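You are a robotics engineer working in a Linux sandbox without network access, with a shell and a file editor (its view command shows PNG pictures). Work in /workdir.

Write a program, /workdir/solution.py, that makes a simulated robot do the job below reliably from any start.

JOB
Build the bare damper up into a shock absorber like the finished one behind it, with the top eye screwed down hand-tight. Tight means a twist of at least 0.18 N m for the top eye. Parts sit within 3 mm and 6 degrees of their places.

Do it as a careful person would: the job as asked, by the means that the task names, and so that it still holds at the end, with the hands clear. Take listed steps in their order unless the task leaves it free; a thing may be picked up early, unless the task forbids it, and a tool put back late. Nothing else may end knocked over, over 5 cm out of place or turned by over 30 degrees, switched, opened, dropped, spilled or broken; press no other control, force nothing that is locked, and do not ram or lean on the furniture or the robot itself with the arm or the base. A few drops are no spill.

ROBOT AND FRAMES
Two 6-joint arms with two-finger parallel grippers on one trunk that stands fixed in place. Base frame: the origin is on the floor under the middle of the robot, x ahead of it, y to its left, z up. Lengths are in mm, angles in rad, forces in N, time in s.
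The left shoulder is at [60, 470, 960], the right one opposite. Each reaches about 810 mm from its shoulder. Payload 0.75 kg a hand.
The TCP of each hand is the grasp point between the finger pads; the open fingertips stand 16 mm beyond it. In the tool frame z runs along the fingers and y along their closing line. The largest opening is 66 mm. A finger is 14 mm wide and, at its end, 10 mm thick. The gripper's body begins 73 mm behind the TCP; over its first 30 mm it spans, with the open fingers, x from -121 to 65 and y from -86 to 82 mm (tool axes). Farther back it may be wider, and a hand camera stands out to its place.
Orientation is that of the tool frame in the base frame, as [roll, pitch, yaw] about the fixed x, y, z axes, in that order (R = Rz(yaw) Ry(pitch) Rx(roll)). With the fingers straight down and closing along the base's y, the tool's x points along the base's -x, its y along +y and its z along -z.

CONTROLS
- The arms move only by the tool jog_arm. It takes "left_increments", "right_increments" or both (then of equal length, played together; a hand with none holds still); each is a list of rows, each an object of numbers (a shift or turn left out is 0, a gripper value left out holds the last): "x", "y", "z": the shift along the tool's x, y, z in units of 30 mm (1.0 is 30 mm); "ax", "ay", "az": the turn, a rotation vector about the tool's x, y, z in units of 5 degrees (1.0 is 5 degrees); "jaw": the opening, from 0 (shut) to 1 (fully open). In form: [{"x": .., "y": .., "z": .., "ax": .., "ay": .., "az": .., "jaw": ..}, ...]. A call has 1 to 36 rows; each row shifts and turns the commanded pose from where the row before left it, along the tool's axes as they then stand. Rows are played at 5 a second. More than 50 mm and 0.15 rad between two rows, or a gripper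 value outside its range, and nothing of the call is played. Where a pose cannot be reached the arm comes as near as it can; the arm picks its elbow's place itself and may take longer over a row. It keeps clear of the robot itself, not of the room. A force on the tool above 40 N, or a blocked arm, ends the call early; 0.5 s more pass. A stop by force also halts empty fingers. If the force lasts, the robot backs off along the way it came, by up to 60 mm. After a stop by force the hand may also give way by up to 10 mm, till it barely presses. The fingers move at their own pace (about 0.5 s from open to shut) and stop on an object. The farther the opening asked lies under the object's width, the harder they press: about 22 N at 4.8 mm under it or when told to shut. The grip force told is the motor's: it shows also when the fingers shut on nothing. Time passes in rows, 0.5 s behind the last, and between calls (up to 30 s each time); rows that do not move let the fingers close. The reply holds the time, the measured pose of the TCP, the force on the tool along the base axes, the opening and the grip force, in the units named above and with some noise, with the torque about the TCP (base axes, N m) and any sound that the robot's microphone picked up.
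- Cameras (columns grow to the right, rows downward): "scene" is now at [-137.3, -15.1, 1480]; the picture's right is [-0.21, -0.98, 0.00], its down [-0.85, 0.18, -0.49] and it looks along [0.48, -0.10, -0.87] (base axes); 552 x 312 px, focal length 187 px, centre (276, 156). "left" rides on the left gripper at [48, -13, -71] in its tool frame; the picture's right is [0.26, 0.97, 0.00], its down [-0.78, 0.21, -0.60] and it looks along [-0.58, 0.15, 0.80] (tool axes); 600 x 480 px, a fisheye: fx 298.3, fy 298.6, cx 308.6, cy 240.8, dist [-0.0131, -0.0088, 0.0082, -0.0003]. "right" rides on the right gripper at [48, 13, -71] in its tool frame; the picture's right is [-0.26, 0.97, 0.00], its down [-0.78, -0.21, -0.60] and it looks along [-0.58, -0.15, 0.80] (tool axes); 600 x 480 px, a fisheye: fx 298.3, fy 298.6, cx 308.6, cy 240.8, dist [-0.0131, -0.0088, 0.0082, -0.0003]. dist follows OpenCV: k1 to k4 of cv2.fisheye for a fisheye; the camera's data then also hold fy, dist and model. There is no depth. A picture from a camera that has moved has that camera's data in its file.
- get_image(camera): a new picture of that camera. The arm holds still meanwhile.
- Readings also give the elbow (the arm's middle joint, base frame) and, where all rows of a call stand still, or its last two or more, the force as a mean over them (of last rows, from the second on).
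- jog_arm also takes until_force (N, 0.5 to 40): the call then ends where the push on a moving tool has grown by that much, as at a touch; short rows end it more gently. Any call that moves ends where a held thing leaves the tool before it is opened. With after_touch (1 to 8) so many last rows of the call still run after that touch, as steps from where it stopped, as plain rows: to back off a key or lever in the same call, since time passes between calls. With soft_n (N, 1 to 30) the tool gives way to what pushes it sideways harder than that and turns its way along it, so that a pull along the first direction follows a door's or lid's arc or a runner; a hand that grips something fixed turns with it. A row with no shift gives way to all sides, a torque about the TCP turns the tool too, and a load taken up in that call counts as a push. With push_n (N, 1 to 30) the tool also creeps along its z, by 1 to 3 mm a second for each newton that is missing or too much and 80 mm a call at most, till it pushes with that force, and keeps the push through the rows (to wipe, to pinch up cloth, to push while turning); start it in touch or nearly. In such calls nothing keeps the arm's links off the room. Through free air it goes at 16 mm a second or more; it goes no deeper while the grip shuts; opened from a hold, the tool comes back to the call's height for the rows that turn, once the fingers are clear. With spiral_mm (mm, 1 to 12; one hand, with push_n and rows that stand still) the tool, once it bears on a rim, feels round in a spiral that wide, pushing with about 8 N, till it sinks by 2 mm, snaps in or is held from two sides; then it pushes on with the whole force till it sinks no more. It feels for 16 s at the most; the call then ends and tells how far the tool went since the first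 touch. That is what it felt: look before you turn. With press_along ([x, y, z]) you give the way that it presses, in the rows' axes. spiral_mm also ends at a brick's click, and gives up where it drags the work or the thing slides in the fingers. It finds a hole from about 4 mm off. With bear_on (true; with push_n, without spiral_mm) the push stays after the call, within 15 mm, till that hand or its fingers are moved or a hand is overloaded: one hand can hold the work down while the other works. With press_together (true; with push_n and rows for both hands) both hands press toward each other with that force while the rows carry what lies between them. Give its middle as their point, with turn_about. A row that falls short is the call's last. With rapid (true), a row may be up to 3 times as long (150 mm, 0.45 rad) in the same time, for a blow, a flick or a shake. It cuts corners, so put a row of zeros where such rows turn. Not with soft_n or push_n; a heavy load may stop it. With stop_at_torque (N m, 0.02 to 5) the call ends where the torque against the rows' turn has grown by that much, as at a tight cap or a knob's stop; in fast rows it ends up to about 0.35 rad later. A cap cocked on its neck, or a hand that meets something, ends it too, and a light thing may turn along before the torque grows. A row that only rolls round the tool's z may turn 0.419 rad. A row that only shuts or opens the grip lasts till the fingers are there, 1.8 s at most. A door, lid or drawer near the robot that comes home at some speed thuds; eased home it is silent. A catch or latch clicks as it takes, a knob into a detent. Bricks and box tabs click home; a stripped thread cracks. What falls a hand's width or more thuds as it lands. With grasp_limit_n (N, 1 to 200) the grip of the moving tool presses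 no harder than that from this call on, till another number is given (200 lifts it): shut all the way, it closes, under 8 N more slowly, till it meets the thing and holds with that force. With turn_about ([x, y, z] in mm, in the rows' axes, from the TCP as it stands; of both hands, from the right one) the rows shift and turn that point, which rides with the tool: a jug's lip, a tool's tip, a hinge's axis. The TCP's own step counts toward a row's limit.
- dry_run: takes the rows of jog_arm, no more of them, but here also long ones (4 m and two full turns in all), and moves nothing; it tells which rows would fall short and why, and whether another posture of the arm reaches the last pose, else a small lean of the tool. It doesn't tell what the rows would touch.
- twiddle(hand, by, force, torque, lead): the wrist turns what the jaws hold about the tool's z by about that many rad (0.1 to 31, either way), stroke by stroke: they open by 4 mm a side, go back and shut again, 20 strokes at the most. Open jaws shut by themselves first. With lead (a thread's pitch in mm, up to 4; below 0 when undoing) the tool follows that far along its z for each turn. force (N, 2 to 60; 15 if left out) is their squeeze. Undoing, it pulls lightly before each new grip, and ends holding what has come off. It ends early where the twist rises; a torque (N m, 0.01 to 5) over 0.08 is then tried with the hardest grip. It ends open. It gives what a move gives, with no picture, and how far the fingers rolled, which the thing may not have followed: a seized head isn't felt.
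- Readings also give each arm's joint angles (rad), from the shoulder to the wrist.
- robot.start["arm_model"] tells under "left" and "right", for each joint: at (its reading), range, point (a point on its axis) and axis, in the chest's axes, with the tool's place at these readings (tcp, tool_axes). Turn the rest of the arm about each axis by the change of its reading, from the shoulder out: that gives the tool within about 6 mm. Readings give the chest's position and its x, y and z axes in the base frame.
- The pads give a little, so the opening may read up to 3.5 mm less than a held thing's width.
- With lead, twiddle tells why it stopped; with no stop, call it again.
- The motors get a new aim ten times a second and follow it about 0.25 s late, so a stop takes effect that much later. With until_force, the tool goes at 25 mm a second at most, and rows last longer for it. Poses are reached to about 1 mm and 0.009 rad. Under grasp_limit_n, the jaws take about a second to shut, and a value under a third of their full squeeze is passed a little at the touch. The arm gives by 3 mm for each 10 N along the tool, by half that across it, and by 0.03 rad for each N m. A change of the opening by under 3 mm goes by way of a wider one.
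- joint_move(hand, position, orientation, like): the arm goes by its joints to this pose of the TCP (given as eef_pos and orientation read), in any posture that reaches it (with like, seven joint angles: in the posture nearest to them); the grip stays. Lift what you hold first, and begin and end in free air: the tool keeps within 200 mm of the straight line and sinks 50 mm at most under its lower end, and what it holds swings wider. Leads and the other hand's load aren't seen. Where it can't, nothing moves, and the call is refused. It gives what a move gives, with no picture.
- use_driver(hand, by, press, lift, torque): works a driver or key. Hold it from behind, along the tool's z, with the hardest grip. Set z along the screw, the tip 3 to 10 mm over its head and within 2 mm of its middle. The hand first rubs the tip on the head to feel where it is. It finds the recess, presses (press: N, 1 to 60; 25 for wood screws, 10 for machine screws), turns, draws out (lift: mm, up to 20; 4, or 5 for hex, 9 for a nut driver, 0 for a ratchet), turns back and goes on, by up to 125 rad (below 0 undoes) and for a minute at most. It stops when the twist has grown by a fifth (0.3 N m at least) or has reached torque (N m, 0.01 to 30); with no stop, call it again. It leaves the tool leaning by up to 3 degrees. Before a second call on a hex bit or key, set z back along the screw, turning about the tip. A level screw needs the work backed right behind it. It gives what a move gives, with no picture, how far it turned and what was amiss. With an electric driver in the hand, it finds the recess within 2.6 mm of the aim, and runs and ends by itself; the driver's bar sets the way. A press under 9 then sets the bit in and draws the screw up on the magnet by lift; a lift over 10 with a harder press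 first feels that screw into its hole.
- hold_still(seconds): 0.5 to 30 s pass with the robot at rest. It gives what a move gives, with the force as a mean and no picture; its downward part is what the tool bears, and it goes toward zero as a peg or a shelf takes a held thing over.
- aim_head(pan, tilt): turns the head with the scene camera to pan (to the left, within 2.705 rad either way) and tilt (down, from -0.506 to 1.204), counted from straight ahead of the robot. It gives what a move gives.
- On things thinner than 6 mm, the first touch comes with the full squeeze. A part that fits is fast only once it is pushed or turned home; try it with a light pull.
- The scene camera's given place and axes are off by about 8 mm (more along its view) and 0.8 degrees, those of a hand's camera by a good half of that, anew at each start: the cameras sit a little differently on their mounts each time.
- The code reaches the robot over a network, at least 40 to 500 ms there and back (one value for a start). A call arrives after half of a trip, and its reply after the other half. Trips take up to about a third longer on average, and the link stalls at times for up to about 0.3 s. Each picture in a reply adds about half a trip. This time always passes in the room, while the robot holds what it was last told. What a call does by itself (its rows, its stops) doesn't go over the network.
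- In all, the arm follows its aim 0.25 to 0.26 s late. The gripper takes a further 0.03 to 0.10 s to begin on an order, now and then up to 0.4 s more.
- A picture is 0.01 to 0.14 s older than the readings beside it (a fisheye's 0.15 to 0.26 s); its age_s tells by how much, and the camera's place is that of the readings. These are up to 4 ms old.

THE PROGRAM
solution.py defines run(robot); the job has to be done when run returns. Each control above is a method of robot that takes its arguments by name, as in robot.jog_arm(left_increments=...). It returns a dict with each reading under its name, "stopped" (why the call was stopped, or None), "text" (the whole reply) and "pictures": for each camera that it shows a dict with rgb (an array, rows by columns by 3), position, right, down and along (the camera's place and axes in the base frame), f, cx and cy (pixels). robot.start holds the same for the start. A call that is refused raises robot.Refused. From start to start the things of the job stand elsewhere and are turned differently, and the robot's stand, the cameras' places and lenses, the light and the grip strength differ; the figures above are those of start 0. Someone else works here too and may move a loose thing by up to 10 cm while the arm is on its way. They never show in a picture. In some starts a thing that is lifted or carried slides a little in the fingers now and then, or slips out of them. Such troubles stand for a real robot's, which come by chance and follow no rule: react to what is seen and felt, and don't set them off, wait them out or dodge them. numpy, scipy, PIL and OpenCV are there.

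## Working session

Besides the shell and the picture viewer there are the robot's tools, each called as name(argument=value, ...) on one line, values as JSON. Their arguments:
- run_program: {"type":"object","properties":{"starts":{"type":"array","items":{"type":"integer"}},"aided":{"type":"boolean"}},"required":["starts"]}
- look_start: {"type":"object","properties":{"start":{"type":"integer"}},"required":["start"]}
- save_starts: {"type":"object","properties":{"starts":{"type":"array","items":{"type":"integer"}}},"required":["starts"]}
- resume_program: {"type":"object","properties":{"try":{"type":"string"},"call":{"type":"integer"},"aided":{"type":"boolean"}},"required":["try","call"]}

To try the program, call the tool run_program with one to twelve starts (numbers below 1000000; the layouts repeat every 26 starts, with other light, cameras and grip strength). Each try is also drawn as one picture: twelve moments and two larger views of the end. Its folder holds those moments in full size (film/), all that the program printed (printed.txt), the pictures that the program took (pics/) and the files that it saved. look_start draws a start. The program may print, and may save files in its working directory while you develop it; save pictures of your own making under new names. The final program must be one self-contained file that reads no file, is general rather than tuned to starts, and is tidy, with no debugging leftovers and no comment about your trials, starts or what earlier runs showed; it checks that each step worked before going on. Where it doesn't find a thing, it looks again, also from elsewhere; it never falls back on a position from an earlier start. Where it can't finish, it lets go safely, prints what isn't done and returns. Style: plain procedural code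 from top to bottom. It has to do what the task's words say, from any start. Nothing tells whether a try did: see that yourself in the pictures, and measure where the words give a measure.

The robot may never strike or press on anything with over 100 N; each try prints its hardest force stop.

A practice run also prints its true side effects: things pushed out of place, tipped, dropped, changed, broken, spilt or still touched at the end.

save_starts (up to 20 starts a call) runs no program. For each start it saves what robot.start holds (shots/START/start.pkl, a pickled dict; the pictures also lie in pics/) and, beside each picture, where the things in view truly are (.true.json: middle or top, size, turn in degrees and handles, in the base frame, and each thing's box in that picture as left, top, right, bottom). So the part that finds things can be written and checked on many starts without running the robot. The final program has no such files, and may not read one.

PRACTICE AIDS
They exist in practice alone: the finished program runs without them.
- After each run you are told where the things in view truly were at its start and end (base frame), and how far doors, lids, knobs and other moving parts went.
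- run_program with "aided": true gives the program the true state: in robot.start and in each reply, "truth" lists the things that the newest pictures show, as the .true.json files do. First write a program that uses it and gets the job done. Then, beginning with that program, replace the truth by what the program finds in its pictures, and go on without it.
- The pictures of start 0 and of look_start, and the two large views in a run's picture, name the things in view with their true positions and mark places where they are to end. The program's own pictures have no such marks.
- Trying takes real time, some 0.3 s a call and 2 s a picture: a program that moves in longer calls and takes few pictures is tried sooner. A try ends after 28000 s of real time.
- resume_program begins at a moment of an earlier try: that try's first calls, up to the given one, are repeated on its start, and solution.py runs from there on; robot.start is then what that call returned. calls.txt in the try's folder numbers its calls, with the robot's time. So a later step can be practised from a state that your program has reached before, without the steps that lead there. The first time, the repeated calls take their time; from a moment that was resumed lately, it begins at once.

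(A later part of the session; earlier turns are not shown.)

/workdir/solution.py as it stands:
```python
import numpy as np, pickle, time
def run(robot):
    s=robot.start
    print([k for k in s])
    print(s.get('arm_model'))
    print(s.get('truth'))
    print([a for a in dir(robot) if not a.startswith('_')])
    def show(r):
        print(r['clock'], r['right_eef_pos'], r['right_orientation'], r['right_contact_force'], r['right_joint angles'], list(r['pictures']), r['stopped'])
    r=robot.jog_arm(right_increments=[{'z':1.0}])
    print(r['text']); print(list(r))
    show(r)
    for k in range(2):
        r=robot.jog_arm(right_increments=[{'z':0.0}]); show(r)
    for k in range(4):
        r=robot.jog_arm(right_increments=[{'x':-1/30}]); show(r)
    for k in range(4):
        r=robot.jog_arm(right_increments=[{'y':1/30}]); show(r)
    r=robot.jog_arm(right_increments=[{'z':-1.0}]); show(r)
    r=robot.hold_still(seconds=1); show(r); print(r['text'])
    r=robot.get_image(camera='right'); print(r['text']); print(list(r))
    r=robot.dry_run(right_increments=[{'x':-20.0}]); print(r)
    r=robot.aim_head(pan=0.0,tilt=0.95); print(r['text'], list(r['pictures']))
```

run_program(starts=[1], aided=true)

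```text
start 1: the program ran to its end; ended at 15 s after 16 calls; force stops 0; side effects: none; picture: runs/004_start1/film.png
truly, at the start (base frame, mm): spring collar middle [306.0, 112.0, 739.0], turned 62.0 degrees; yellow bump stop middle [525.0, -44.0, 741.0], turned 157.0 degrees; red shock spring middle [531.0, 98.0, 787.0], turned 46.0 degrees; black spring cap middle [402.0, -145.0, 739.0], turned -100.0 degrees; top eye middle [309.0, -126.0, 754.0], turned -118.0 degrees
truly, at the end (base frame, mm): spring collar middle [306.0, 112.0, 739.0], turned 62.0 degrees; yellow bump stop middle [525.0, -44.0, 741.0], turned 157.0 degrees; red shock spring middle [531.0, 98.0, 787.0], turned 46.0 degrees; black spring cap middle [402.0, -145.0, 739.0], turned -100.0 degrees; top eye middle [309.0, -126.0, 754.0], turned -118.0 degrees
.8
left_gripper_force: 0.0
left_joint angles: [1.063, 0.412, 0.0, 0.829, 0.003, 1.922, 1.059]
left_elbow: [144.5, 316.7, 1209.7]
right_eef_pos: [269.4, -106.9, 1074.0]
right_orientation: [-3.125, -0.007, -3.138]
right_contact_force: [-5.2, -8.3, -4.6]
right_mean force: [-4.91, -7.71, -4.48]
right_torque: [0.13, -0.03, -0.03]
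right_gripper_width: 66.0
right_gripper_force: 0.0
right_joint angles: [1.047, 0.225, 0.0, 1.225, -0.002, 1.709, 1.042]
right_elbow: [124.6, -363.5, 1239.6]
chest position: [0.1, -0.1, 960.5]
chest axes: [[1.0, 0.0, 0.0], [0.0, 1.0, 0.0], [0.0, 0.0, 1.0]]
head pan, tilt: [-0.382, 0.911]
taken
['stopped', 'text', 'taken', 'truth', 'pictures']
{'stopped': None, 'text': 'right hand would fall short: row 1 (row 1: the arm is stretched; short by 451.0 mm and 0.0 rad; no clear posture reaches the last pose from here)', 'right hand would fall short': 'row 1 (row 1: the arm is stretched; short by 451.0 mm and 0.0 rad; no clear posture reaches the last pose from here)', 'truth': [{'name': 'spring collar', 'centre': [306.0, 112.0, 739.0], 'size': [51.0, 51.0, 18.0], 'yaw': 62.0, 'tilt': 0, 'foot_top_z': [730.0, 748.0]}, {'name': 'yellow bump stop', 'centre': [525.0, -44.0, 741.0], 'size': [26.0, 26.0, 22.0], 'yaw': 157.0, 'tilt': 0, 'foot_top_z': [730.0, 752.0]}, {'name': 'red shock spring', 'centre': [531.0, 98.0, 787.0], 'size': [49.0, 49.0, 115.0], 'yaw': 46.0, 'tilt': 0, 'foot_top_z': [730.0, 845.0]}, {'name': 'black spring cap', 'centre': [402.0, -145.0, 739.0], 'size': [51.0, 51.0, 18.0], 'yaw': -100.0, 'tilt': 0, 'foot_top_z': [730.0, 748.0]}, {'name': 'top eye', 'centre': [309.0, -126.0, 754.0], 'size': [31.0, 22.0, 48.0], 'yaw': -118.0, 'tilt': 0, 'foot_top_z': [730.0, 777.0]}], 'pictures': {}}
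clock: 14.8
left_eef_pos: [280.0, 72.7, 1108.8]
left_orientation: [3.124, -0.015, 3.136]
left_contact_force: [-1.3, 1.2, -2.2]
left_torque: [-0.05, -0.13, 0.04]
left_gripper_width: 65.8
left_gripper_force: 0.0
left_joint angles: [1.063, 0.412, 0.0, 0.829, 0.003, 1.922, 1.059]
left_elbow: [144.5, 316.7, 1209.7]
right_eef_pos: [269.6, -106.7, 1074.1]
right_orientation: [-3.125, -0.007, -3.138]
right_contact_force: [-4.4, -6.5, -3.5]
right_torque: [0.11, 0.0, -0.07]
right_gripper_width: 66.0
right_gripper_force: 0.2
right_joint angles: [1.047, 0.225, 0.0, 1.223, -0.002, 1.709, 1.042]
right_elbow: [124.6, -363.5, 1239.6]
chest position: [0.1, -0.1, 960.5]
chest axes: [[1.0, 0.0, 0.0], [0.0, 1.0, 0.0], [0.0, 0.0, 1.0]]
head pan, tilt: [0.0, 0.949] []
```

```bash
cd /workdir; cut -c1-1800 runs/004_start1/printed.txt | head -50; ls -R runs/004_start1; cat runs/004_start1/calls.txt
```

```text
['stopped', 'text', 'clock', 'left_eef_pos', 'left_orientation', 'left_contact_force', 'left_torque', 'left_gripper_width', 'left_gripper_force', 'left_joint angles', 'left_elbow', 'right_eef_pos', 'right_orientation', 'right_contact_force', 'right_torque', 'right_gripper_width', 'right_gripper_force', 'right_joint angles', 'right_elbow', 'chest position', 'chest axes', 'head pan, tilt', 'truth', 'pictures', 'arm_model']
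{'left': {'at': [1.06378, 0.41225, 0.0, 0.82973, 0.00244, 1.923, 1.05889], 'range': [[-3.05433, 3.05433], [-1.81514, 1.22173], [0.0, 0.0], [0.03491, 3.10669], [-3.05433, 3.05433], [-1.8326, 2.19911], [-3.05433, 3.05433]], 'point': [[60.0, 470.0, -48.1], [60.0, 470.0, 0.0], [60.0, 470.0, 0.0], [144.9, 317.2, 251.0], [236.8, 151.7, 315.6], [282.8, 69.0, 347.9], [281.4, 71.0, 243.1]], 'axis': [[0.0, 0.0, -1.0], [0.8742, 0.4856, 0.0], [0.0, 0.0, 0.0], [0.8742, 0.4856, 0.0], [-0.4596, 0.8273, -0.3229], [0.8745, 0.4849, -0.0023], [0.0134, -0.0194, 0.9997]], 'slides': [False, False, False, False, False, False, False], 'tcp': [280.2, 72.9, 148.2], 'tool_axes': [[-0.9999, 0.0048, 0.0127], [0.005, 0.9998, 0.0194], [-0.0126, 0.0194, -0.9997]]}, 'right': {'at': [1.04842, 0.21433, 0.0, 1.24459, -0.00017, 1.70344, 1.04371], 'range': [[-3.05433, 3.05433], [-1.81514, 1.22173], [0.0, 0.0], [0.03491, 3.10669], [-3.05433, 3.05433], [-1.8326, 2.19911], [-3.05433, 3.05433]], 'point': [[60.0, -470.0, -48.0], [60.0, -470.0, 0.0], [60.0, -470.0, 0.0], [120.9, -364.3, 280.5], [220.0, -192.0, 302.8], [269.6, -105.9, 314.0], [268.6, -107.8, 209.2]], 'axis': [[0.0, 0.0, 1.0], [-0.8666, 0.499, 0.0], [0.0, 0.0, 0.0], [-0.8666, 0.499, 0.0], [0.4958, 0.8612, 0.1116], [-0.8666, 0.499, -0.0003], [-0.0101, -0.0181, -0.9998]], 'slides': [False, False, False, False, False, False, False], 'tcp': [267.7, -109.5, 114.3], 'tool_axes': [[-0.9999, -0.0037, 0.0094], [-0.0039, 0.9998, -0.0181], [-0.0093, -0.0181, -0.9998]]}}
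[{'name': 'spring collar', 'centre': [306.0, 112.0, 739.0], 'size': [51.0, 51.0, 18.0], 'yaw': 62.0, 'tilt': 0, 'foot_top_z': [730.0, 748.0]}, {'name': 'yellow bump stop', 'centre': [525.0, -44.0, 741.0], 'size': [26.0, 26.0, 22.0], 'yaw': 157.0, 'tilt': 0, 'foot_top_z': [730.0, 752.0]}, {'name': 'red shock spring', 'centre': [531.0, 98.0, 787.0], 'size': [49.0, 49.0, 115.0], 'yaw': 46.0, 'tilt': 0, 'foot_top_z': [730.0, 845.0]}, {'name': 'black spring cap', 'centre': [402.0, -145.0, 739.0], 'size': [51.0, 51.0, 18.0], 'yaw': -100.0, 'tilt': 0, 'foot_top_z': [730.0, 748.0]}, {'name': 'top eye', 'centre': [309.0, -126.0, 754.0], 'size': [31.0, 22.0, 48.0], 'yaw': -118.0, 'tilt': 0, 'foot_top_z': [730.0, 777.0]}]
['Refused', 'start']
clock: 0.9
left_eef_pos: [280.0, 72.4, 1108.7]
left_orientation: [3.122, -0.012, 3.137]
left_contact_force: [1.7, -4.2, 4.3]
left_torque: [0.09, 0.0, 0.08]
left_gripper_width: 65.8
left_gripper_force: 0.1
left_joint angles: [1.063, 0.412, 0.0, 0.831, 0.003, 1.922, 1.059]
left_elbow: [144.5, 316.7, 1209.7]
right_eef_pos: [267.4, -108.7, 1041.1]
right_orientation: [-3.117, -0.012, -3.138]
right_contact_force: [5.1, 8.3, 2.5]
right_torque: [-0.05, 0.05, -0.01]
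right_gripper_width: 66.0
right_gripper_force: 0.1
right_joint angles: [1.049, 0.215, 0.0, 1.353, 0.002, 1.604, 1.044]
right_elbow: [118.6, -363.3, 1237.8]
right joints allow a turn about the tool's z of: [1.92, -4.014]
chest position: [0.1, -0.1, 960.5]
chest axes: [[1.0, 0.0, 0.0], [0.0, 1.0, 0.0], [0.0, 0.0, 1.0]]
head pan, tilt: [-0.382, 0.911]
['stopped', 'text', 'clock', 'left_eef_pos', 'left_orientation', 'left_contact_force', 'left_torque', 'left_gripper_width', 'left_gripper_force', 'left_joint angles', 'left_elbow', 'right_eef_pos', 'right_orientation', 'right_contact_force', 'right_torque', 'right_gripper_width', 'right_gripper_force', 'right_joint angles', 'right_elbow', "right joints allow a turn about the tool's z of", 'chest position', 'chest axes', 'head pan, tilt', 'truth', 'pictures']
0.9 [267.4, -108.7, 1041.1] [-3.117, -0.012, -3.138] [5.1, 8.3, 2.5] [1.049, 0.215, 0.0, 1.353, 0.002, 1.604, 1.044] [] None
1.8 [267.0, -109.6, 1041.4] [-3.116, -0.012, -3.138] [4.8, 8.7, 1.9] [1.049, 0.215, 0.0, 1.356, -0.002, 1.6, 1.044] [] None
2.7 [267.0, -109.7, 1041.5] [-3.116, -0.012, -3.138] [5.0, 9.2, 2.1] [1.049, 0.213, 0.0, 1.358, -0.002, 1.6, 1.044] [] None
3.6 [266.9, -109.7, 1041.5] [-3.116, -0.012, -3.138] [1.7, 5.4, 0.5] [1.049, 0.213, 0.0, 1.358, -0.002, 1.6, 1.044] [] None
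4.6 [267.0, -109.7, 1041.6] [-3.116, -0.012, -3.138] [-0.2, 0.5, -2.0] [1.049, 0.213, 0.0, 1.358, -0.002, 1.6, 1.044] [] None
5.5 [267.0, -109.7, 1041.7] [-3.117, -0.013, -3.135] [-1.2, 0.0, -1.8] [1.049, 0.213, 0.0, 1.358, -0.002, 1.6, 1.042] [] None
6.4 [267.1, -109.7, 1041.8] [-3.117, -0.013, -3.135] [-1.1, 0.0, -1.4] [1.047, 0.213, 0.0, 1.356, -0.002, 1.6, 1.042] [] None
7.3 [267.4, -110.1, 1042.5] [-3.119, -0.013, -3.135] [-3.0, -4.2, -4.1] [1.047, 0.213, 0.0, 1.354, -0.002, 1.6, 1.042] [] None
8.3 [268.4, -108.0, 1044.1] [-3.122, -0.009, -3.136] [-3.9, -6.6, -4.5] [1.047, 0.213, 0.0, 1.349, -0.002, 1.602, 1.042] [] None
9.2 [268.6, -107.9, 1044.3] [-3.122, -0.009, -3.136] [-5.2, -7.0, -3.0] [1.047, 0.213, 0.0, 1.347, -0.002, 1.602, 1.042] [] None
10.1 [269.3, -107.9, 1045.7] [-3.125, -0.007, -3.137] [-5.4, -7.6, -3.7] [1.047, 0.216, 0.0, 1.339, -0.002, 1.604, 1.042] [] None
11.0 [269.9, -105.8, 1074.9] [-3.125, -0.007, -3.138] [-5.1, -8.2, -3.6] [1.047, 0.223, 0.0, 1.229, -0.002, 1.705, 1.042] [] None
12.7 [269.4, -106.9, 1074.0] [-3.125, -0.007, -3.138] [-5.2, -8.3, -4.6] [1.047, 0.225, 0.0, 1.225, -0.002, 1.709, 1.042] [] None
clock: 12.7
left_eef_pos: [280.0, 72.7, 1108.8]
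left_orientation: [3.124, -0.015, 3.136]
left_contact_force: [-1.3, 2.0, -0.5]
left_mean force: [-1.32, 1.82, -1.39]
left_torque: [-0.05, -0.05, 0.02]
left_gripper_width: 65.8
left_gripper_force: 0.0
left_joint angles: [1.063, 0.412, 0.0, 0.829, 0.003, 1.922, 1.059]
left_elbow: [144.5, 316.7, 1209.7]
right_eef_pos: [269.4, -106.9, 1074.0]
runs/004_start1:
calls.txt
film
film.png
pics
printed.txt
solution.py

runs/004_start1/film:
00_0s.png
01_0s.png
02_6s.png
03_6s.png
04_6s.png
05_6s.png
06_11s.png
07_11s.png
08_11s.png
09_11s.png
10_15s.png
11_15s.png

runs/004_start1/pics:
000_left.json
000_left.png
000_right.json
000_right.png
000_scene.json
000_scene.png
016_right.json
016_right.png
1 0.9 s jog_arm
2 1.8 s jog_arm
3 2.7 s jog_arm
4 3.6 s jog_arm
5 4.6 s jog_arm
6 5.5 s jog_arm
7 6.4 s jog_arm
8 7.3 s jog_arm
9 8.3 s jog_arm
10 9.2 s jog_arm
11 10.1 s jog_arm
12 11.0 s jog_arm
13 12.7 s hold_still
14 12.9 s get_image
15 13.3 s dry_run
16 14.8 s aim_head
```

View /workdir/runs/004_start1/film.png

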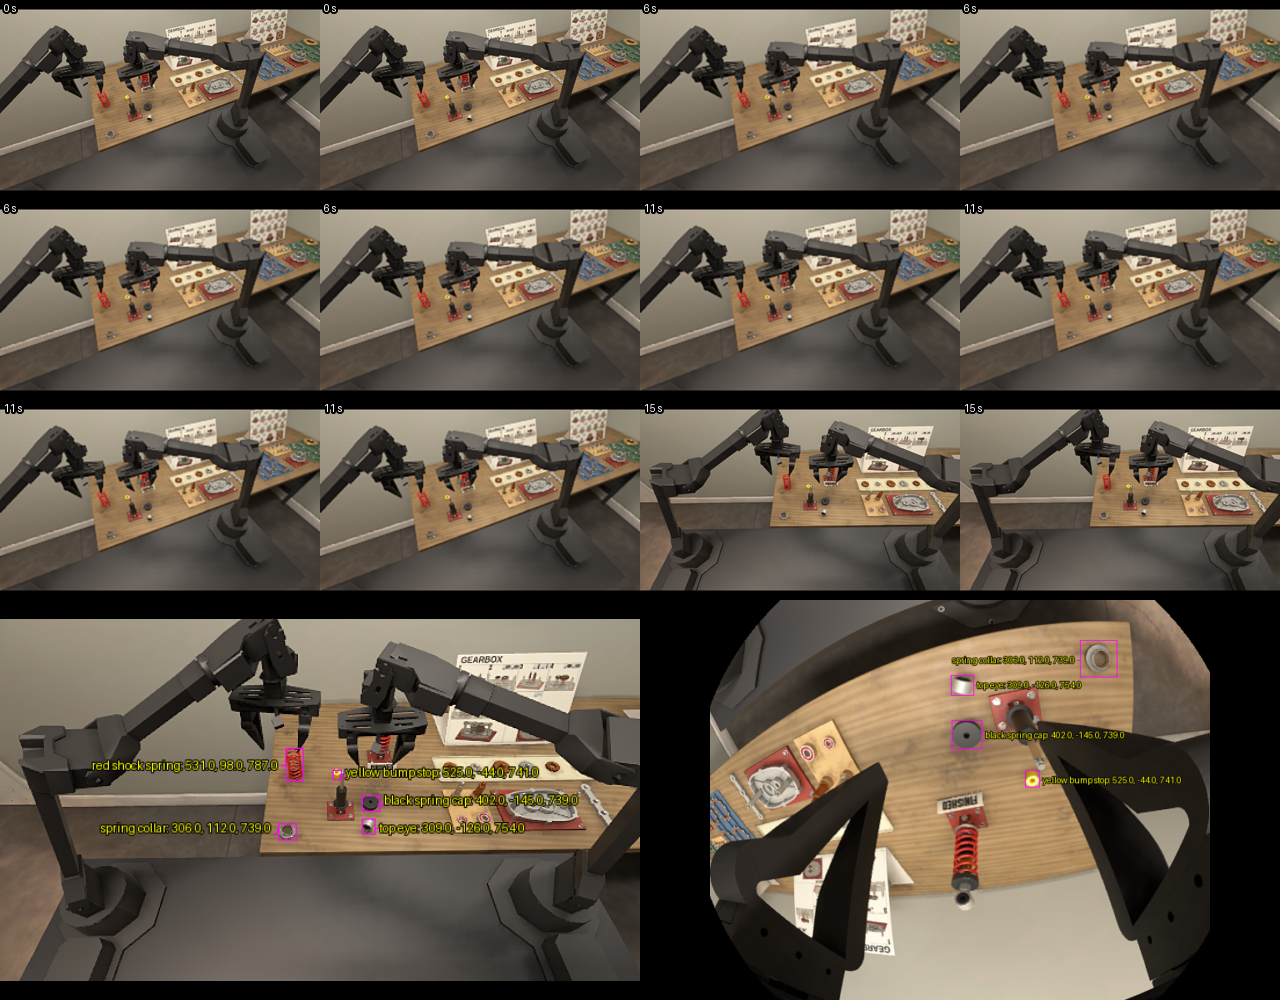

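```bash
mkdir -p /workdir/dev; cd /workdir; cat > dev/base.py <<'EOF'
import numpy as np, pickle, time, cv2
from scipy.spatial.transform import Rotation as Rot
G={}
LOG=[]
CAMP={'left':np.array([48,-13,-71.]),'right':np.array([48,13,-71.])}
def rv(w): return Rot.from_rotvec(w).as_matrix()
def lg(R): return Rot.from_matrix(R).as_rotvec()
def meas(h,r=None):
    r=r or G['last']
    return np.array(r[h+'_eef_pos'],float), Rot.from_euler('xyz',r[h+'_orientation']).as_matrix()
def init(robot):
    G['robot']=robot; G['last']=robot.start
    G['cmd']={h:meas(h) for h in ('left','right')}
def aim(tilt,az):
    t,a=np.radians(tilt),np.radians(az)
    z=np.array([np.sin(t)*np.cos(a),np.sin(t)*np.sin(a),-np.cos(t)])
    x=np.array([-np.cos(t)*np.cos(a),-np.cos(t)*np.sin(a),-np.sin(t)])
    return np.column_stack([x,np.cross(z,x),z])
def rows_to(p0,R0,p1,R1,step=30.,turn=0.12):
    w=lg(R0.T@R1); n=int(max(1,np.ceil(np.linalg.norm(p1-p0)/step),np.ceil(np.linalg.norm(w)/turn)))
    rows=[]
    for k in range(n):
        d=(R0@rv(w*k/n)).T@(p1-p0)/n/30; a=np.degrees(w/n)/5
        rows.append(dict(x=d[0],y=d[1],z=d[2],ax=a[0],ay=a[1],az=a[2]))
    return [{k:float(v) for k,v in r.items()} for r in rows]
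def move(h,p,R=None,jaw=None,step=30.,turn=0.12,**kw):
    p0,R0=G['cmd'][h]; p=np.array(p,float); R=R0 if R is None else R
    rows=rows_to(p0,R0,p,R,step,turn)
    if jaw is not None: rows[0]['jaw']=float(jaw)
    for i in range(0,len(rows),36):
        r=G['robot'].jog_arm(**{h+'_increments':rows[i:i+36]},**kw)
        G['last']=r
        if r['stopped']:
            print('stopped',r['stopped']); G['cmd'][h]=meas(h); return r
    G['cmd'][h]=(p,R)
    ex=[k for k in r if 'short' in k]
    if ex: print([(k,r[k]) for k in ex])
    return r
def snap(c,tag=''):
    r=G['robot'].get_image(camera=c)
    pic=r['pictures'][c]
    LOG.append(dict(tag=tag,cam=c,pic=pic,truth=r.get('truth'),read={k:v for k,v in G['last'].items() if k!='pictures'},cmd=dict(G['cmd'])))
    return pic
def dump():
    pickle.dump(dict(log=LOG,model=G['robot'].start.get('arm_model'),start={k:v for k,v in G['robot'].start.items()}),open('log.pkl','wb'))
def lookpose(h,target,dist,tilt,az,v=(-0.15,0,1)):
    R=aim(tilt,az); v=np.array(v,float); v/=np.linalg.norm(v)
    c=np.array(target,float)-dist*(R@v)
    return c-R@CAMP[h],R
EOF
cat > dev/cam.py <<'EOF'
import numpy as np, cv2
def Rcam(p): return np.column_stack([p['right'],p['down'],p['along']])
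def rays(p,uv):
    uv=np.atleast_2d(np.array(uv,float))
    x=(uv[:,0]-p['cx'])/p['f']; y=(uv[:,1]-p['cy'])/p.get('fy',p['f'])
    if 'dist' not in p:
        d=np.column_stack([x,y,np.ones_like(x)]); return d/np.linalg.norm(d,axis=1)[:,None]
    td=np.hypot(x,y)+1e-12; t=td.copy(); k=p['dist']
    for _ in range(8): t=td/(1+k[0]*t**2+k[1]*t**4+k[2]*t**6+k[3]*t**8)
    s=np.sin(t)/td
    return np.column_stack([x*s,y*s,np.cos(t)])
def proj(p,X):
    X=np.asarray(X,float)
    if 'dist' not in p:
        return np.stack([p['cx']+p['f']*X[...,0]/X[...,2],p['cy']+p['f']*X[...,1]/X[...,2]],-1)
    r=np.hypot(X[...,0],X[...,1])+1e-12; t=np.arctan2(r,X[...,2]); k=p['dist']; t2=t*t
    s=t*(1+t2*(k[0]+t2*(k[1]+t2*(k[2]+t2*k[3]))))/r
    return np.stack([p['cx']+p['f']*X[...,0]*s,p['cy']+p['fy']*X[...,1]*s],-1)
def onplane(p,uv,z):
    d=rays(p,uv)@Rcam(p).T; c=np.array(p['position'])
    return c+d*((z-c[2])/d[:,2])[:,None]
EOF
cd dev; python3 -c "
import pickle
from cam import *
s=pickle.load(open('../shots/1/start.pkl','rb'))
p=s['pictures']['right']
print(onplane(p,[(240+283/4,60+415/4)],748), onplane(p,[(240+596/4,60+636/4)],752))
print(onplane(p,[(240+x/4,60+y/4) for x,y in [(390,230),(622,184),(430,403)]],735))
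print(onplane(p,[(240+x/4,60+y/4) for x,y in [(383,853),(180,790)]],735))
"
```

```text
[[ 370.84337637 -141.21238647  748.        ]] [[487.48951971 -42.66425957 752.        ]]
[[316.31598841 -89.32704862 735.        ]
 [315.2837494   -5.91654475 735.        ]
 [383.59442194 -89.12521955 735.        ]]
[[ 595.84794427 -150.70237322  735.        ]
 [ 536.80836187 -231.64098592  735.        ]]
```

```bash
cd /workdir; cat dev/base.py > solution.py; cat >> solution.py <<'EOF'
def run(robot):
    init(robot)
    D=np.array([382,-50,730.])
    move('left',[300,250,1050],aim(0,-30))
    h='right'
    for tg,dist,tilt,az in [(D+[0,0,100],300,0,30),(D+[0,0,100],260,30,40),(D+[0,0,120],230,60,45),(D+[0,0,170],160,70,45),(D+[0,0,80],180,60,45),(D+[0,0,40],180,45,45),(D+[0,0,150],260,30,45)]:
        p,R=lookpose(h,tg,dist,tilt,az); move(h,p,R); snap(h,'damper')
    for tg,dist,tilt,az in [((309,-126,754),200,30,45),((309,-126,754),150,40,45),((402,-145,739),160,35,45)]:
        p,R=lookpose(h,tg,dist,tilt,az); move(h,p,R); snap(h,'part')
    move(h,[380,-230,1020],aim(30,30))
    F=np.array([600,-190,730.])
    for tg,dist,tilt,az in [(F+[0,0,120],260,50,10),(F+[0,0,150],190,65,10)]:
        p,R=lookpose(h,tg,dist,tilt,az); move(h,p,R); snap(h,'fin')
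    move(h,[380,-130,1050],aim(0,0))
    h='left'
    for tg,dist,tilt,az in [((306,112,739),240,0,-50),((306,112,739),150,35,-50),((531,98,800),200,50,-40)]:
        p,R=lookpose(h,tg,dist,tilt,az); move(h,p,R); snap(h,'part')
    move(h,[340,230,1050],aim(60,-60))
    for tg,dist,tilt,az in [((380,-130,1120),330,88,-90)]:
        p,R=lookpose(h,tg,dist,tilt,az); move(h,p,R); snap(h,'grip')
    move('right',[380,-130,1050],aim(0,90)); snap(h,'grip')
    move('right',[380,-130,1050],aim(0,-90)); snap(h,'grip')
    move('right',[380,-130,1050],aim(0,0),jaw=0.3); snap('right','grip')
    move('right',[380,-130,1050],aim(0,0),jaw=0.0); snap('right','grip')
    dump()
EOF
```

```text
(no output)
```

run_program(starts=[1], aided=true)

```text
start 1: the program ran to its end; ended at 59 s after 44 calls; force stops 0; side effects: none; picture: runs/005_start1/film.png
truly, at the start (base frame, mm): spring collar middle [306.0, 112.0, 739.0], turned 62.0 degrees; yellow bump stop middle [525.0, -44.0, 741.0], turned 157.0 degrees; red shock spring middle [531.0, 98.0, 787.0], turned 46.0 degrees; black spring cap middle [402.0, -145.0, 739.0], turned -100.0 degrees; top eye middle [309.0, -126.0, 754.0], turned -118.0 degrees
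truly, at the end (base frame, mm): spring collar middle [306.0, 112.0, 739.0], turned 62.0 degrees; yellow bump stop middle [525.0, -44.0, 741.0], turned 157.0 degrees; red shock spring middle [531.0, 98.0, 787.0], turned 46.0 degrees; black spring cap middle [402.0, -145.0, 739.0], turned -100.0 degrees; top eye middle [309.0, -126.0, 754.0], turned -118.0 degrees; silver gear shaft middle [420.0, -415.0, 777.0], turned 90.0 degrees; small red-sealed bearing middle [335.0, -415.0, 742.0], turned 90.0 degrees
```

```bash
cd /workdir; ls runs/005_start1; cat > dev/mont.py <<'EOF'
import sys,pickle,numpy as np,cv2
def mont(ims,cols,out='/tmp/m.png',scale=1.0,labels=None):
    ims=[cv2.resize(i,None,fx=scale,fy=scale,interpolation=cv2.INTER_AREA if scale<1 else cv2.INTER_CUBIC) if scale!=1 else i.copy() for i in ims]
    h=max(i.shape[0] for i in ims); w=max(i.shape[1] for i in ims)
    rows=(len(ims)+cols-1)//cols
    W=np.zeros((rows*h,cols*w,3),np.uint8)
    for k,i in enumerate(ims):
        i=np.ascontiguousarray(i)
        if labels: cv2.putText(i,str(labels[k]),(4,16),cv2.FONT_HERSHEY_SIMPLEX,0.5,(0,255,0),1,cv2.LINE_AA)
        W[(k//cols)*h:(k//cols)*h+i.shape[0],(k%cols)*w:(k%cols)*w+i.shape[1]]=i
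    cv2.imwrite(out,W[...,::-1])
if __name__=='__main__':
    L=pickle.load(open(sys.argv[1]+'/log.pkl','rb'))['log']
    idx=eval(sys.argv[2]); cols=int(sys.argv[3]); sc=float(sys.argv[4]) if len(sys.argv)>4 else 1
    mont([L[i]['pic']['rgb'] for i in idx],cols,sys.argv[5] if len(sys.argv)>5 else '/tmp/m.png',sc,[f"{i} {L[i]['cam']} {L[i]['tag']}" for i in idx])
EOF
python3 dev/mont.py runs/005_start1 "range(0,9)" 3 1 /tmp/m1.png;python3 dev/mont.py runs/005_start1 "range(9,18)" 3 1 /tmp/m2.png
```

```text
calls.txt
film
film.png
log.pkl
pics
printed.txt
solution.py
```

View /tmp/m1.png

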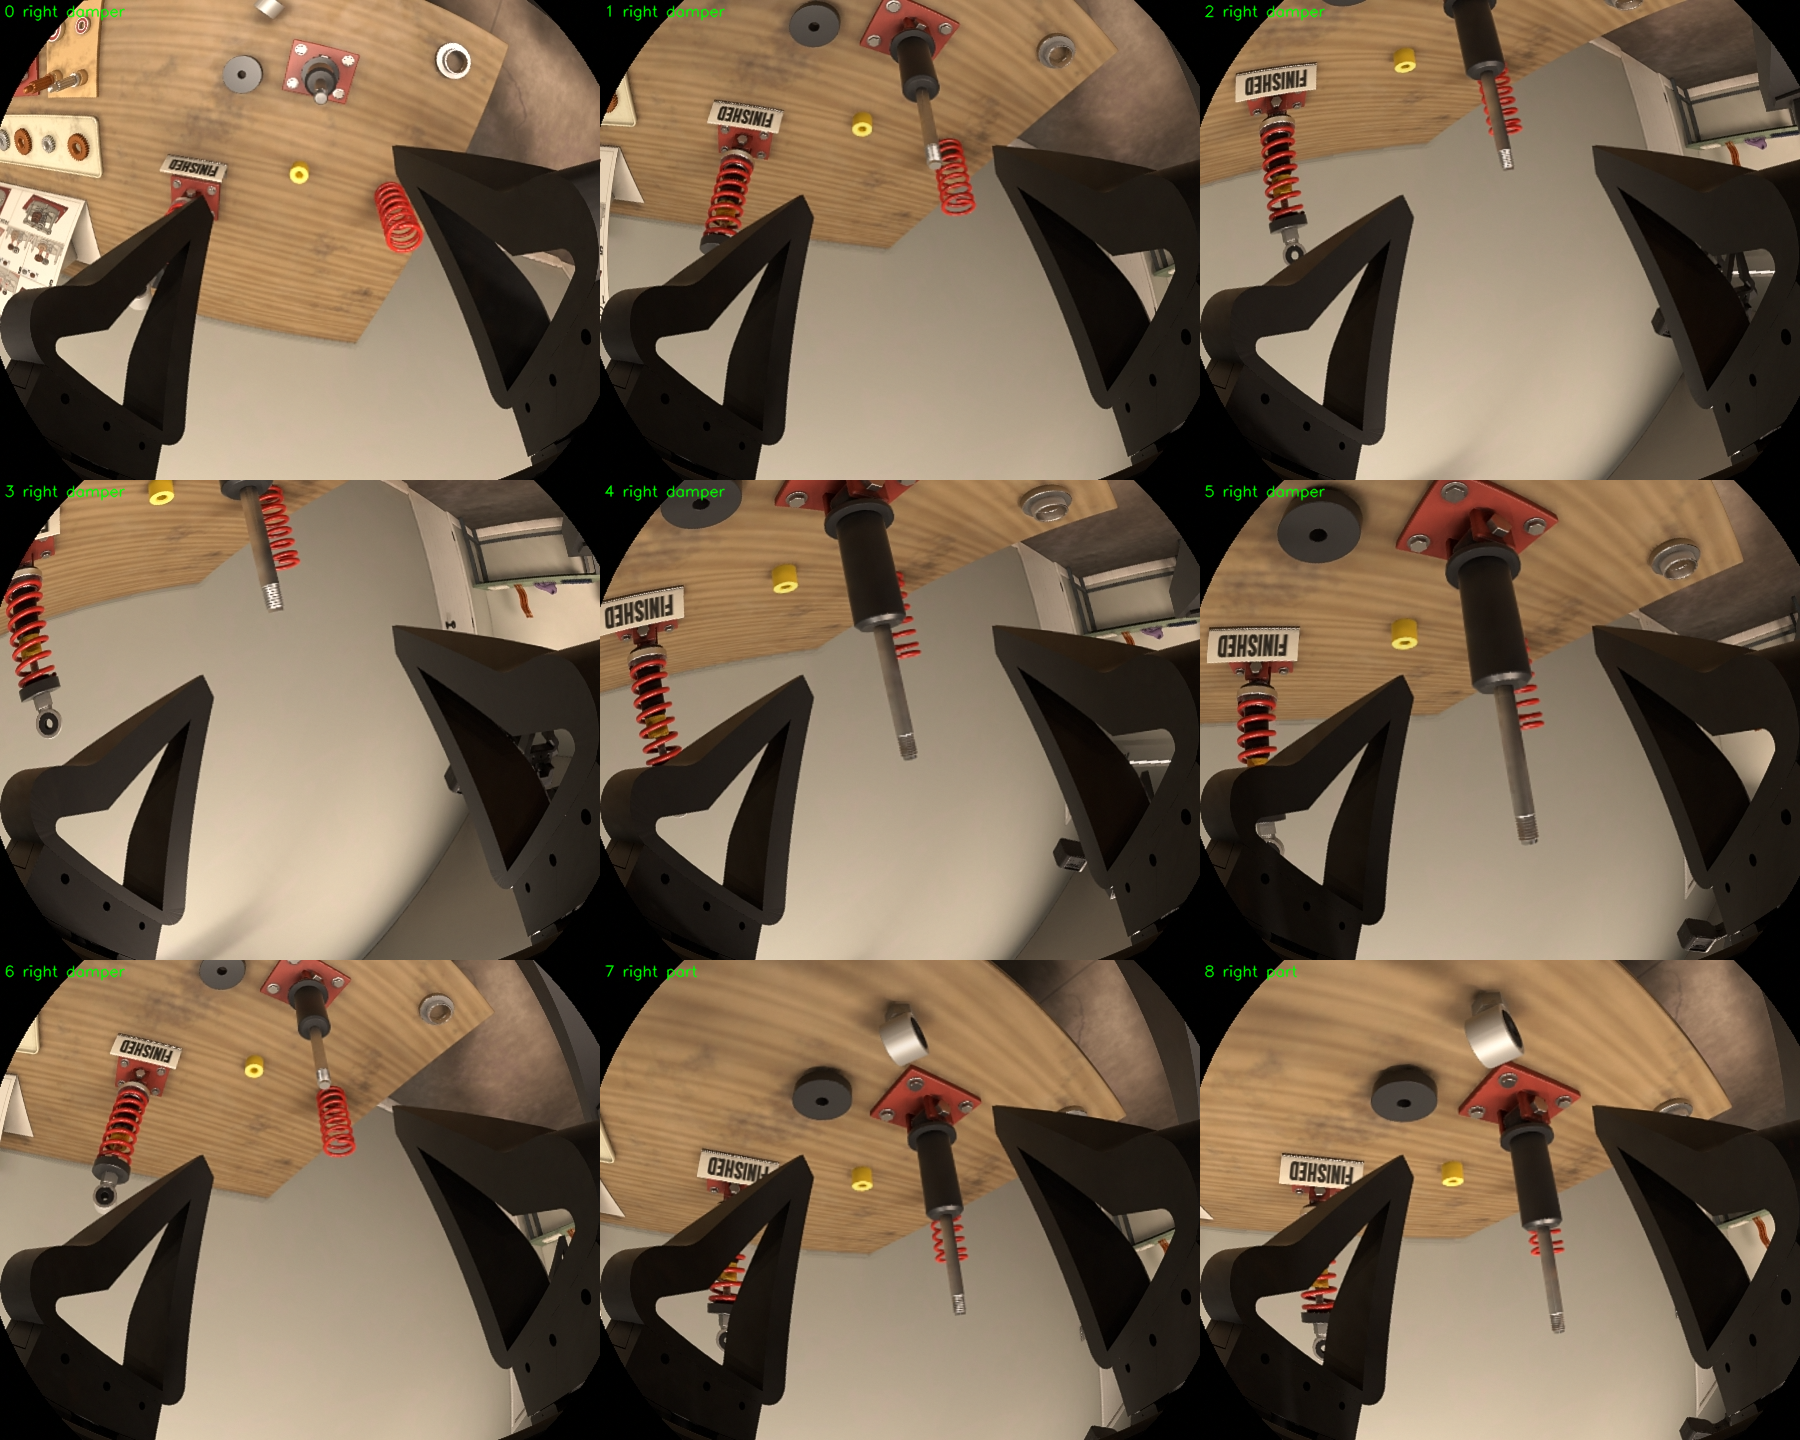

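View /tmp/m2.png

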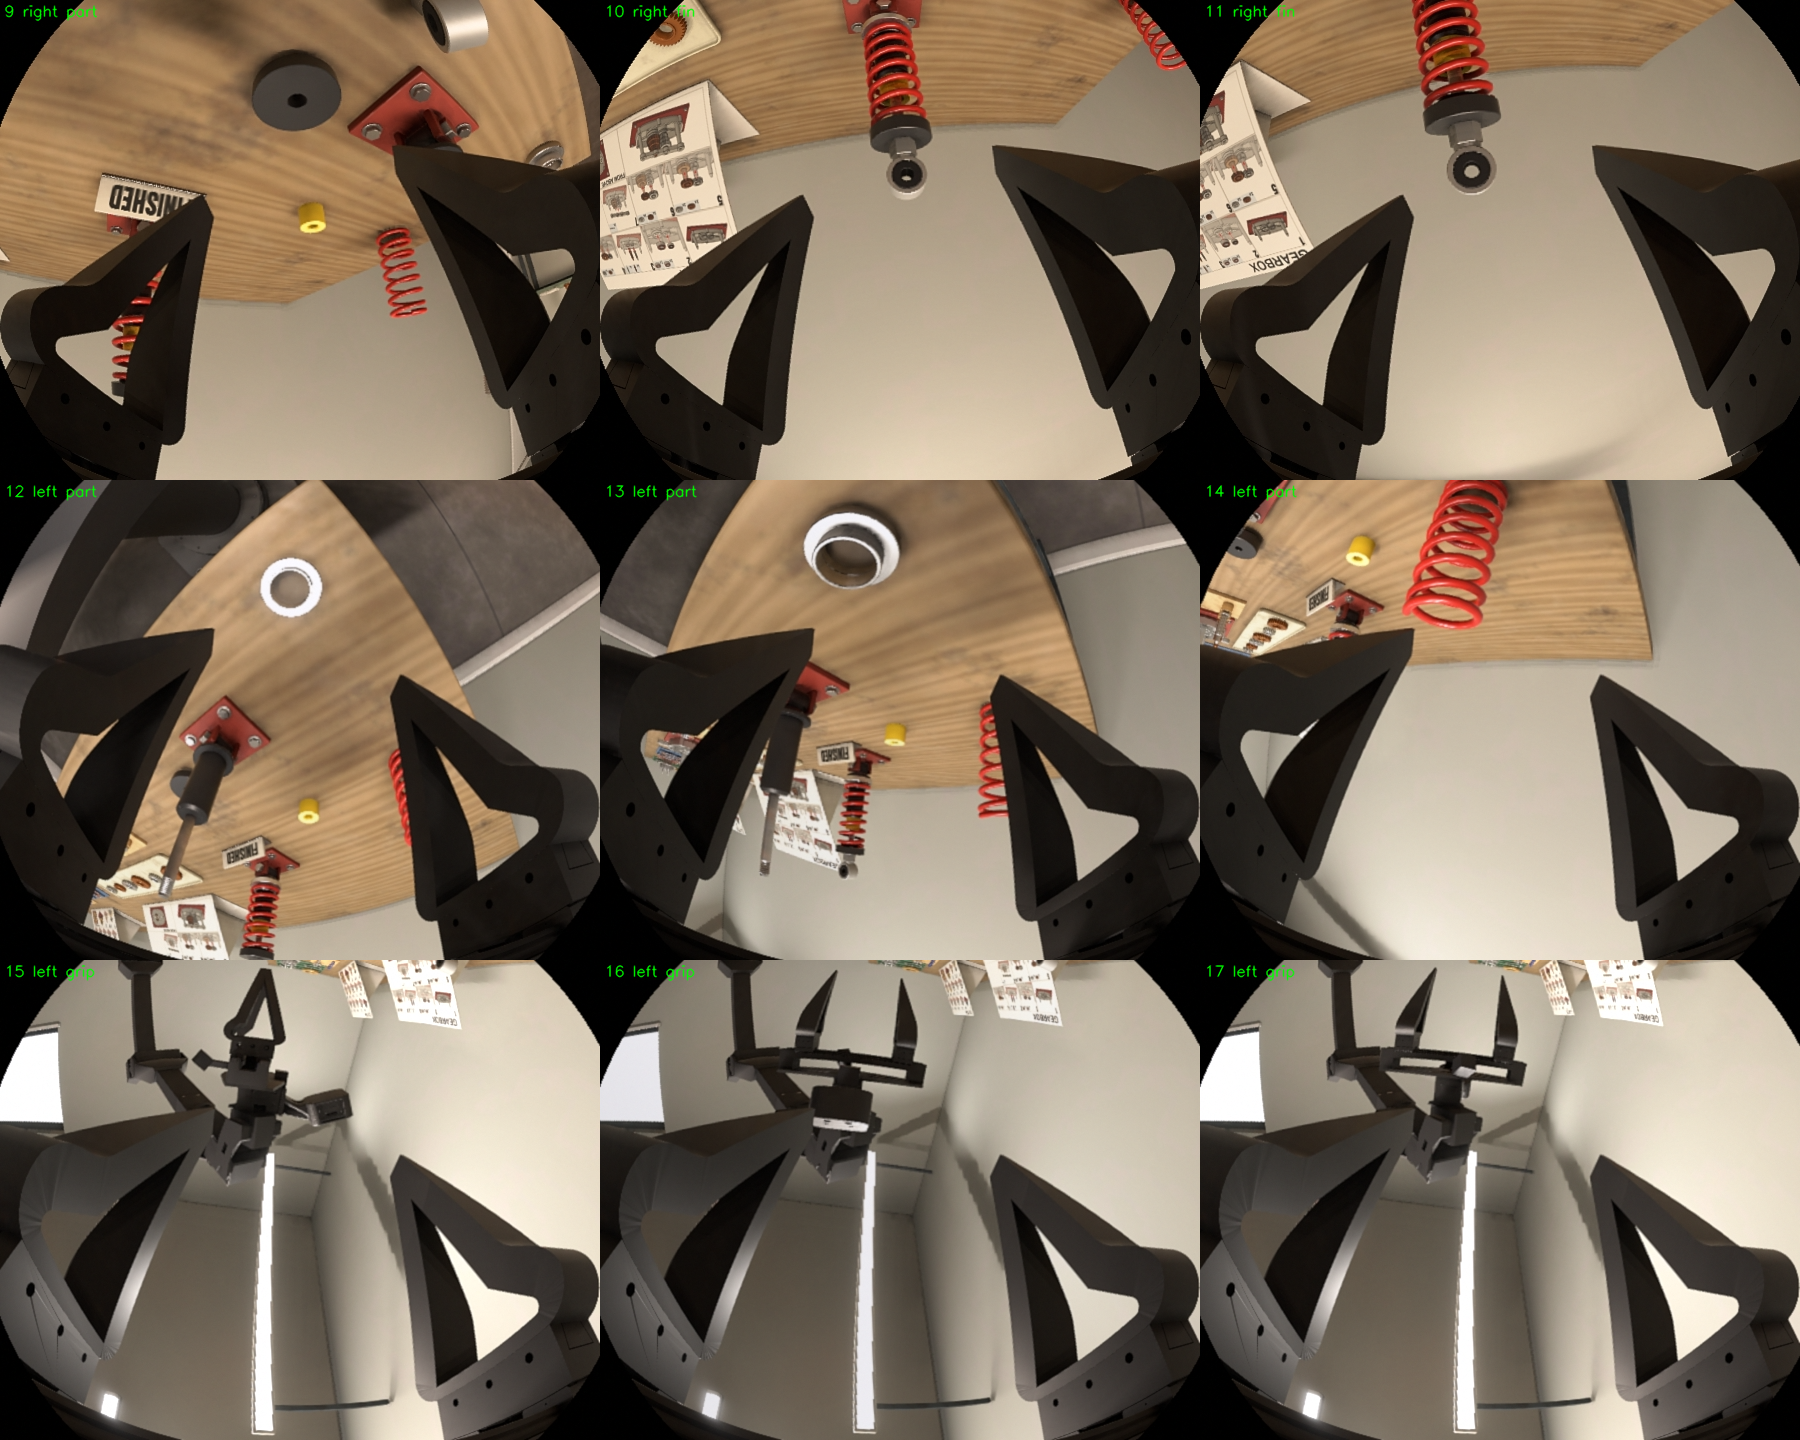

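```bash
cd /workdir/dev; python3 -c "
import pickle,cv2,numpy as np
from mont import mont
L=pickle.load(open('../runs/005_start1/log.pkl','rb'))['log']
np.set_printoptions(precision=1,suppress=True)
for i,e in enumerate(L):
    h=e['cam']; print(i,e['cmd'][h][0],e['read'][h+'_eef_pos'],e['read'][h+'_contact_force'],e['read'][h+'_joint angles'])
print(L[8]['read']['text'][-600:])
def crop(i,x0,y0,w,h,s): return cv2.resize(L[i]['pic']['rgb'][y0:y0+h,x0:x0+w][::-1,::-1],None,fx=s,fy=s,interpolation=cv2.INTER_CUBIC)
g=lambda a:(255*(a/255.)**0.7).astype(np.uint8)
mont([g(crop(5,180,0,200,380,2.6)),g(crop(11,190,0,120,220,4.4)),g(crop(15,180,0,180,240,3))],3,'/tmp/m1.png')
mont([g(crop(13,190,15,130,110,4)),g(crop(8,230,15,130,110,4)),g(crop(14,190,50,130,110,4)),g(crop(9,230,35,130,110,4)),g(crop(5,0,150,130,110,4)),g(crop(3,210,40,130,110,4))],3,'/tmp/m2.png')
"
```

```text
0 [ 391.5  -59.5 1055.7] [389.1, -58.1, 1055.2] [-6.8, -6.8, -3.4] [0.895, 0.798, 0.0, 0.33, 0.003, 2.014, 0.375]
1 [ 325.3 -114.5  995.9] [328.2, -113.5, 993.3] [5.3, 6.4, 0.5] [0.993, 0.024, 0.0, 1.855, -0.209, 0.785, 0.414]
2 [ 300.3 -150.1  940.2] [304.0, -148.6, 946.7] [1.3, 0.2, 4.4] [1.028, -0.101, 0.0, 2.494, -2.489, 0.36, 2.656]
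3 [ 339.1 -111.3  952.6] [336.0, -111.1, 953.9] [-3.2, -4.2, 2.5] [1.004, 0.061, 0.0, 2.391, -2.756, 0.546, 2.882]
4 [ 333.2 -117.2  881.9] [329.4, -114.6, 884.4] [-5.0, -4.5, 1.7] [0.998, 0.209, 0.0, 2.388, -2.784, 0.522, 2.932]
5 [ 348.3 -102.   860.7] [345.4, -100.2, 862.6] [-4.7, -4.1, 1.1] [0.967, 0.262, 0.0, 2.185, -2.197, 0.148, 2.328]
6 [ 331.2 -119.2 1045.9] [326.6, -117.8, 1037.5] [-1.1, 1.8, -3.3] [0.956, -0.03, 0.0, 1.766, -0.101, 0.908, 0.208]
7 [ 284.6 -168.8  873. ] [288.0, -167.7, 879.7] [1.7, -0.6, 3.6] [0.974, 0.009, 0.0, 2.328, -0.33, 0.291, 0.483]
8 [ 297.  -156.4  829.8] [298.1, -159.6, 853.7] [0.2, -0.1, 1.4] [0.979, 0.105, 0.0, 2.381, -1.323, 0.122, 1.487]
9 [ 389.9 -175.5  824.4] [381.8, -178.9, 842.4] [-5.0, -2.6, 2.6] [0.714, 0.246, 0.0, 2.162, 0.23, 0.202, -0.291]
10 [ 467.8 -226.5  976.9] [470.4, -223.8, 992.9] [-0.5, 0.0, 3.0] [0.702, 0.059, 0.0, 1.941, -0.799, 0.567, 1.08]
11 [ 506.2 -219.7  947.4] [504.9, -212.5, 962.1] [1.0, 0.7, 3.6] [0.698, 0.201, 0.0, 2.028, -1.759, 0.468, 2.03]
12 [323.9 110.9 905.3] [324.2, 115.7, 904.1] [-5.8, 8.1, -0.5] [0.93, 0.37, 0.0, 1.587, 0.003, 1.189, 0.065]
13 [301.  138.2 817.1] [307.2, 135.2, 826.7] [0.9, -1.7, -0.4] [0.96, 0.243, 0.0, 2.267, -0.757, 0.073, 0.836]
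14 [474.  162.8 895.5] [474.0, 158.2, 894.1] [-6.4, 3.1, 3.1] [0.621, 0.304, 0.0, 1.998, -1.63, -0.065, 1.588]
15 [ 393.   125.2 1128. ] [400.8, 121.2, 1126.4] [-7.5, 4.6, -1.5] [0.415, 0.115, 0.0, 1.833, -1.477, -1.154, 1.225]
16 [ 393.   125.2 1128. ] [401.4, 119.2, 1130.7] [-6.2, 3.4, -0.5] [0.417, 0.12, 0.0, 1.824, -1.47, -1.159, 1.22]
17 [ 393.   125.2 1128. ] [403.3, 118.4, 1130.1] [-3.3, 2.2, -0.4] [0.417, 0.12, 0.0, 1.82, -1.47, -1.159, 1.22]
18 [ 380. -130. 1050.] [387.9, -122.8, 1063.9] [2.6, 3.5, 3.6] [0.812, 0.525, 0.0, 0.803, 0.007, 1.888, 0.819]
19 [ 380. -130. 1050.] [386.6, -122.5, 1062.9] [-2.5, -3.0, -1.5] [0.812, 0.525, 0.0, 0.801, 0.007, 1.895, 0.817]
 [3.14, 0.635, -2.37]
right_contact_force: [0.2, -0.1, 1.4]
right_torque: [-0.07, -0.04, -0.01]
right_gripper_width: 66.0
right_gripper_force: 0.1
right_joint angles: [0.979, 0.105, 0.0, 2.381, -1.323, 0.122, 1.487]
right_elbow: [110.1, -392.0, 1248.5]
right hand out of reach, approached as far as the arm can: row 2 (row 2: the arm can't take that pose from this posture; short by 21.0 mm and 0.07 rad)
right joints allow a turn about the tool's z of: [1.571, -4.712]
chest position: [0.1, -0.1, 960.5]
chest axes: [[1.0, 0.0, 0.0], [0.0, 1.0, 0.0], [0.0, 0.0, 1.0]]
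head pan, tilt: [-0.382, 0.911]
```

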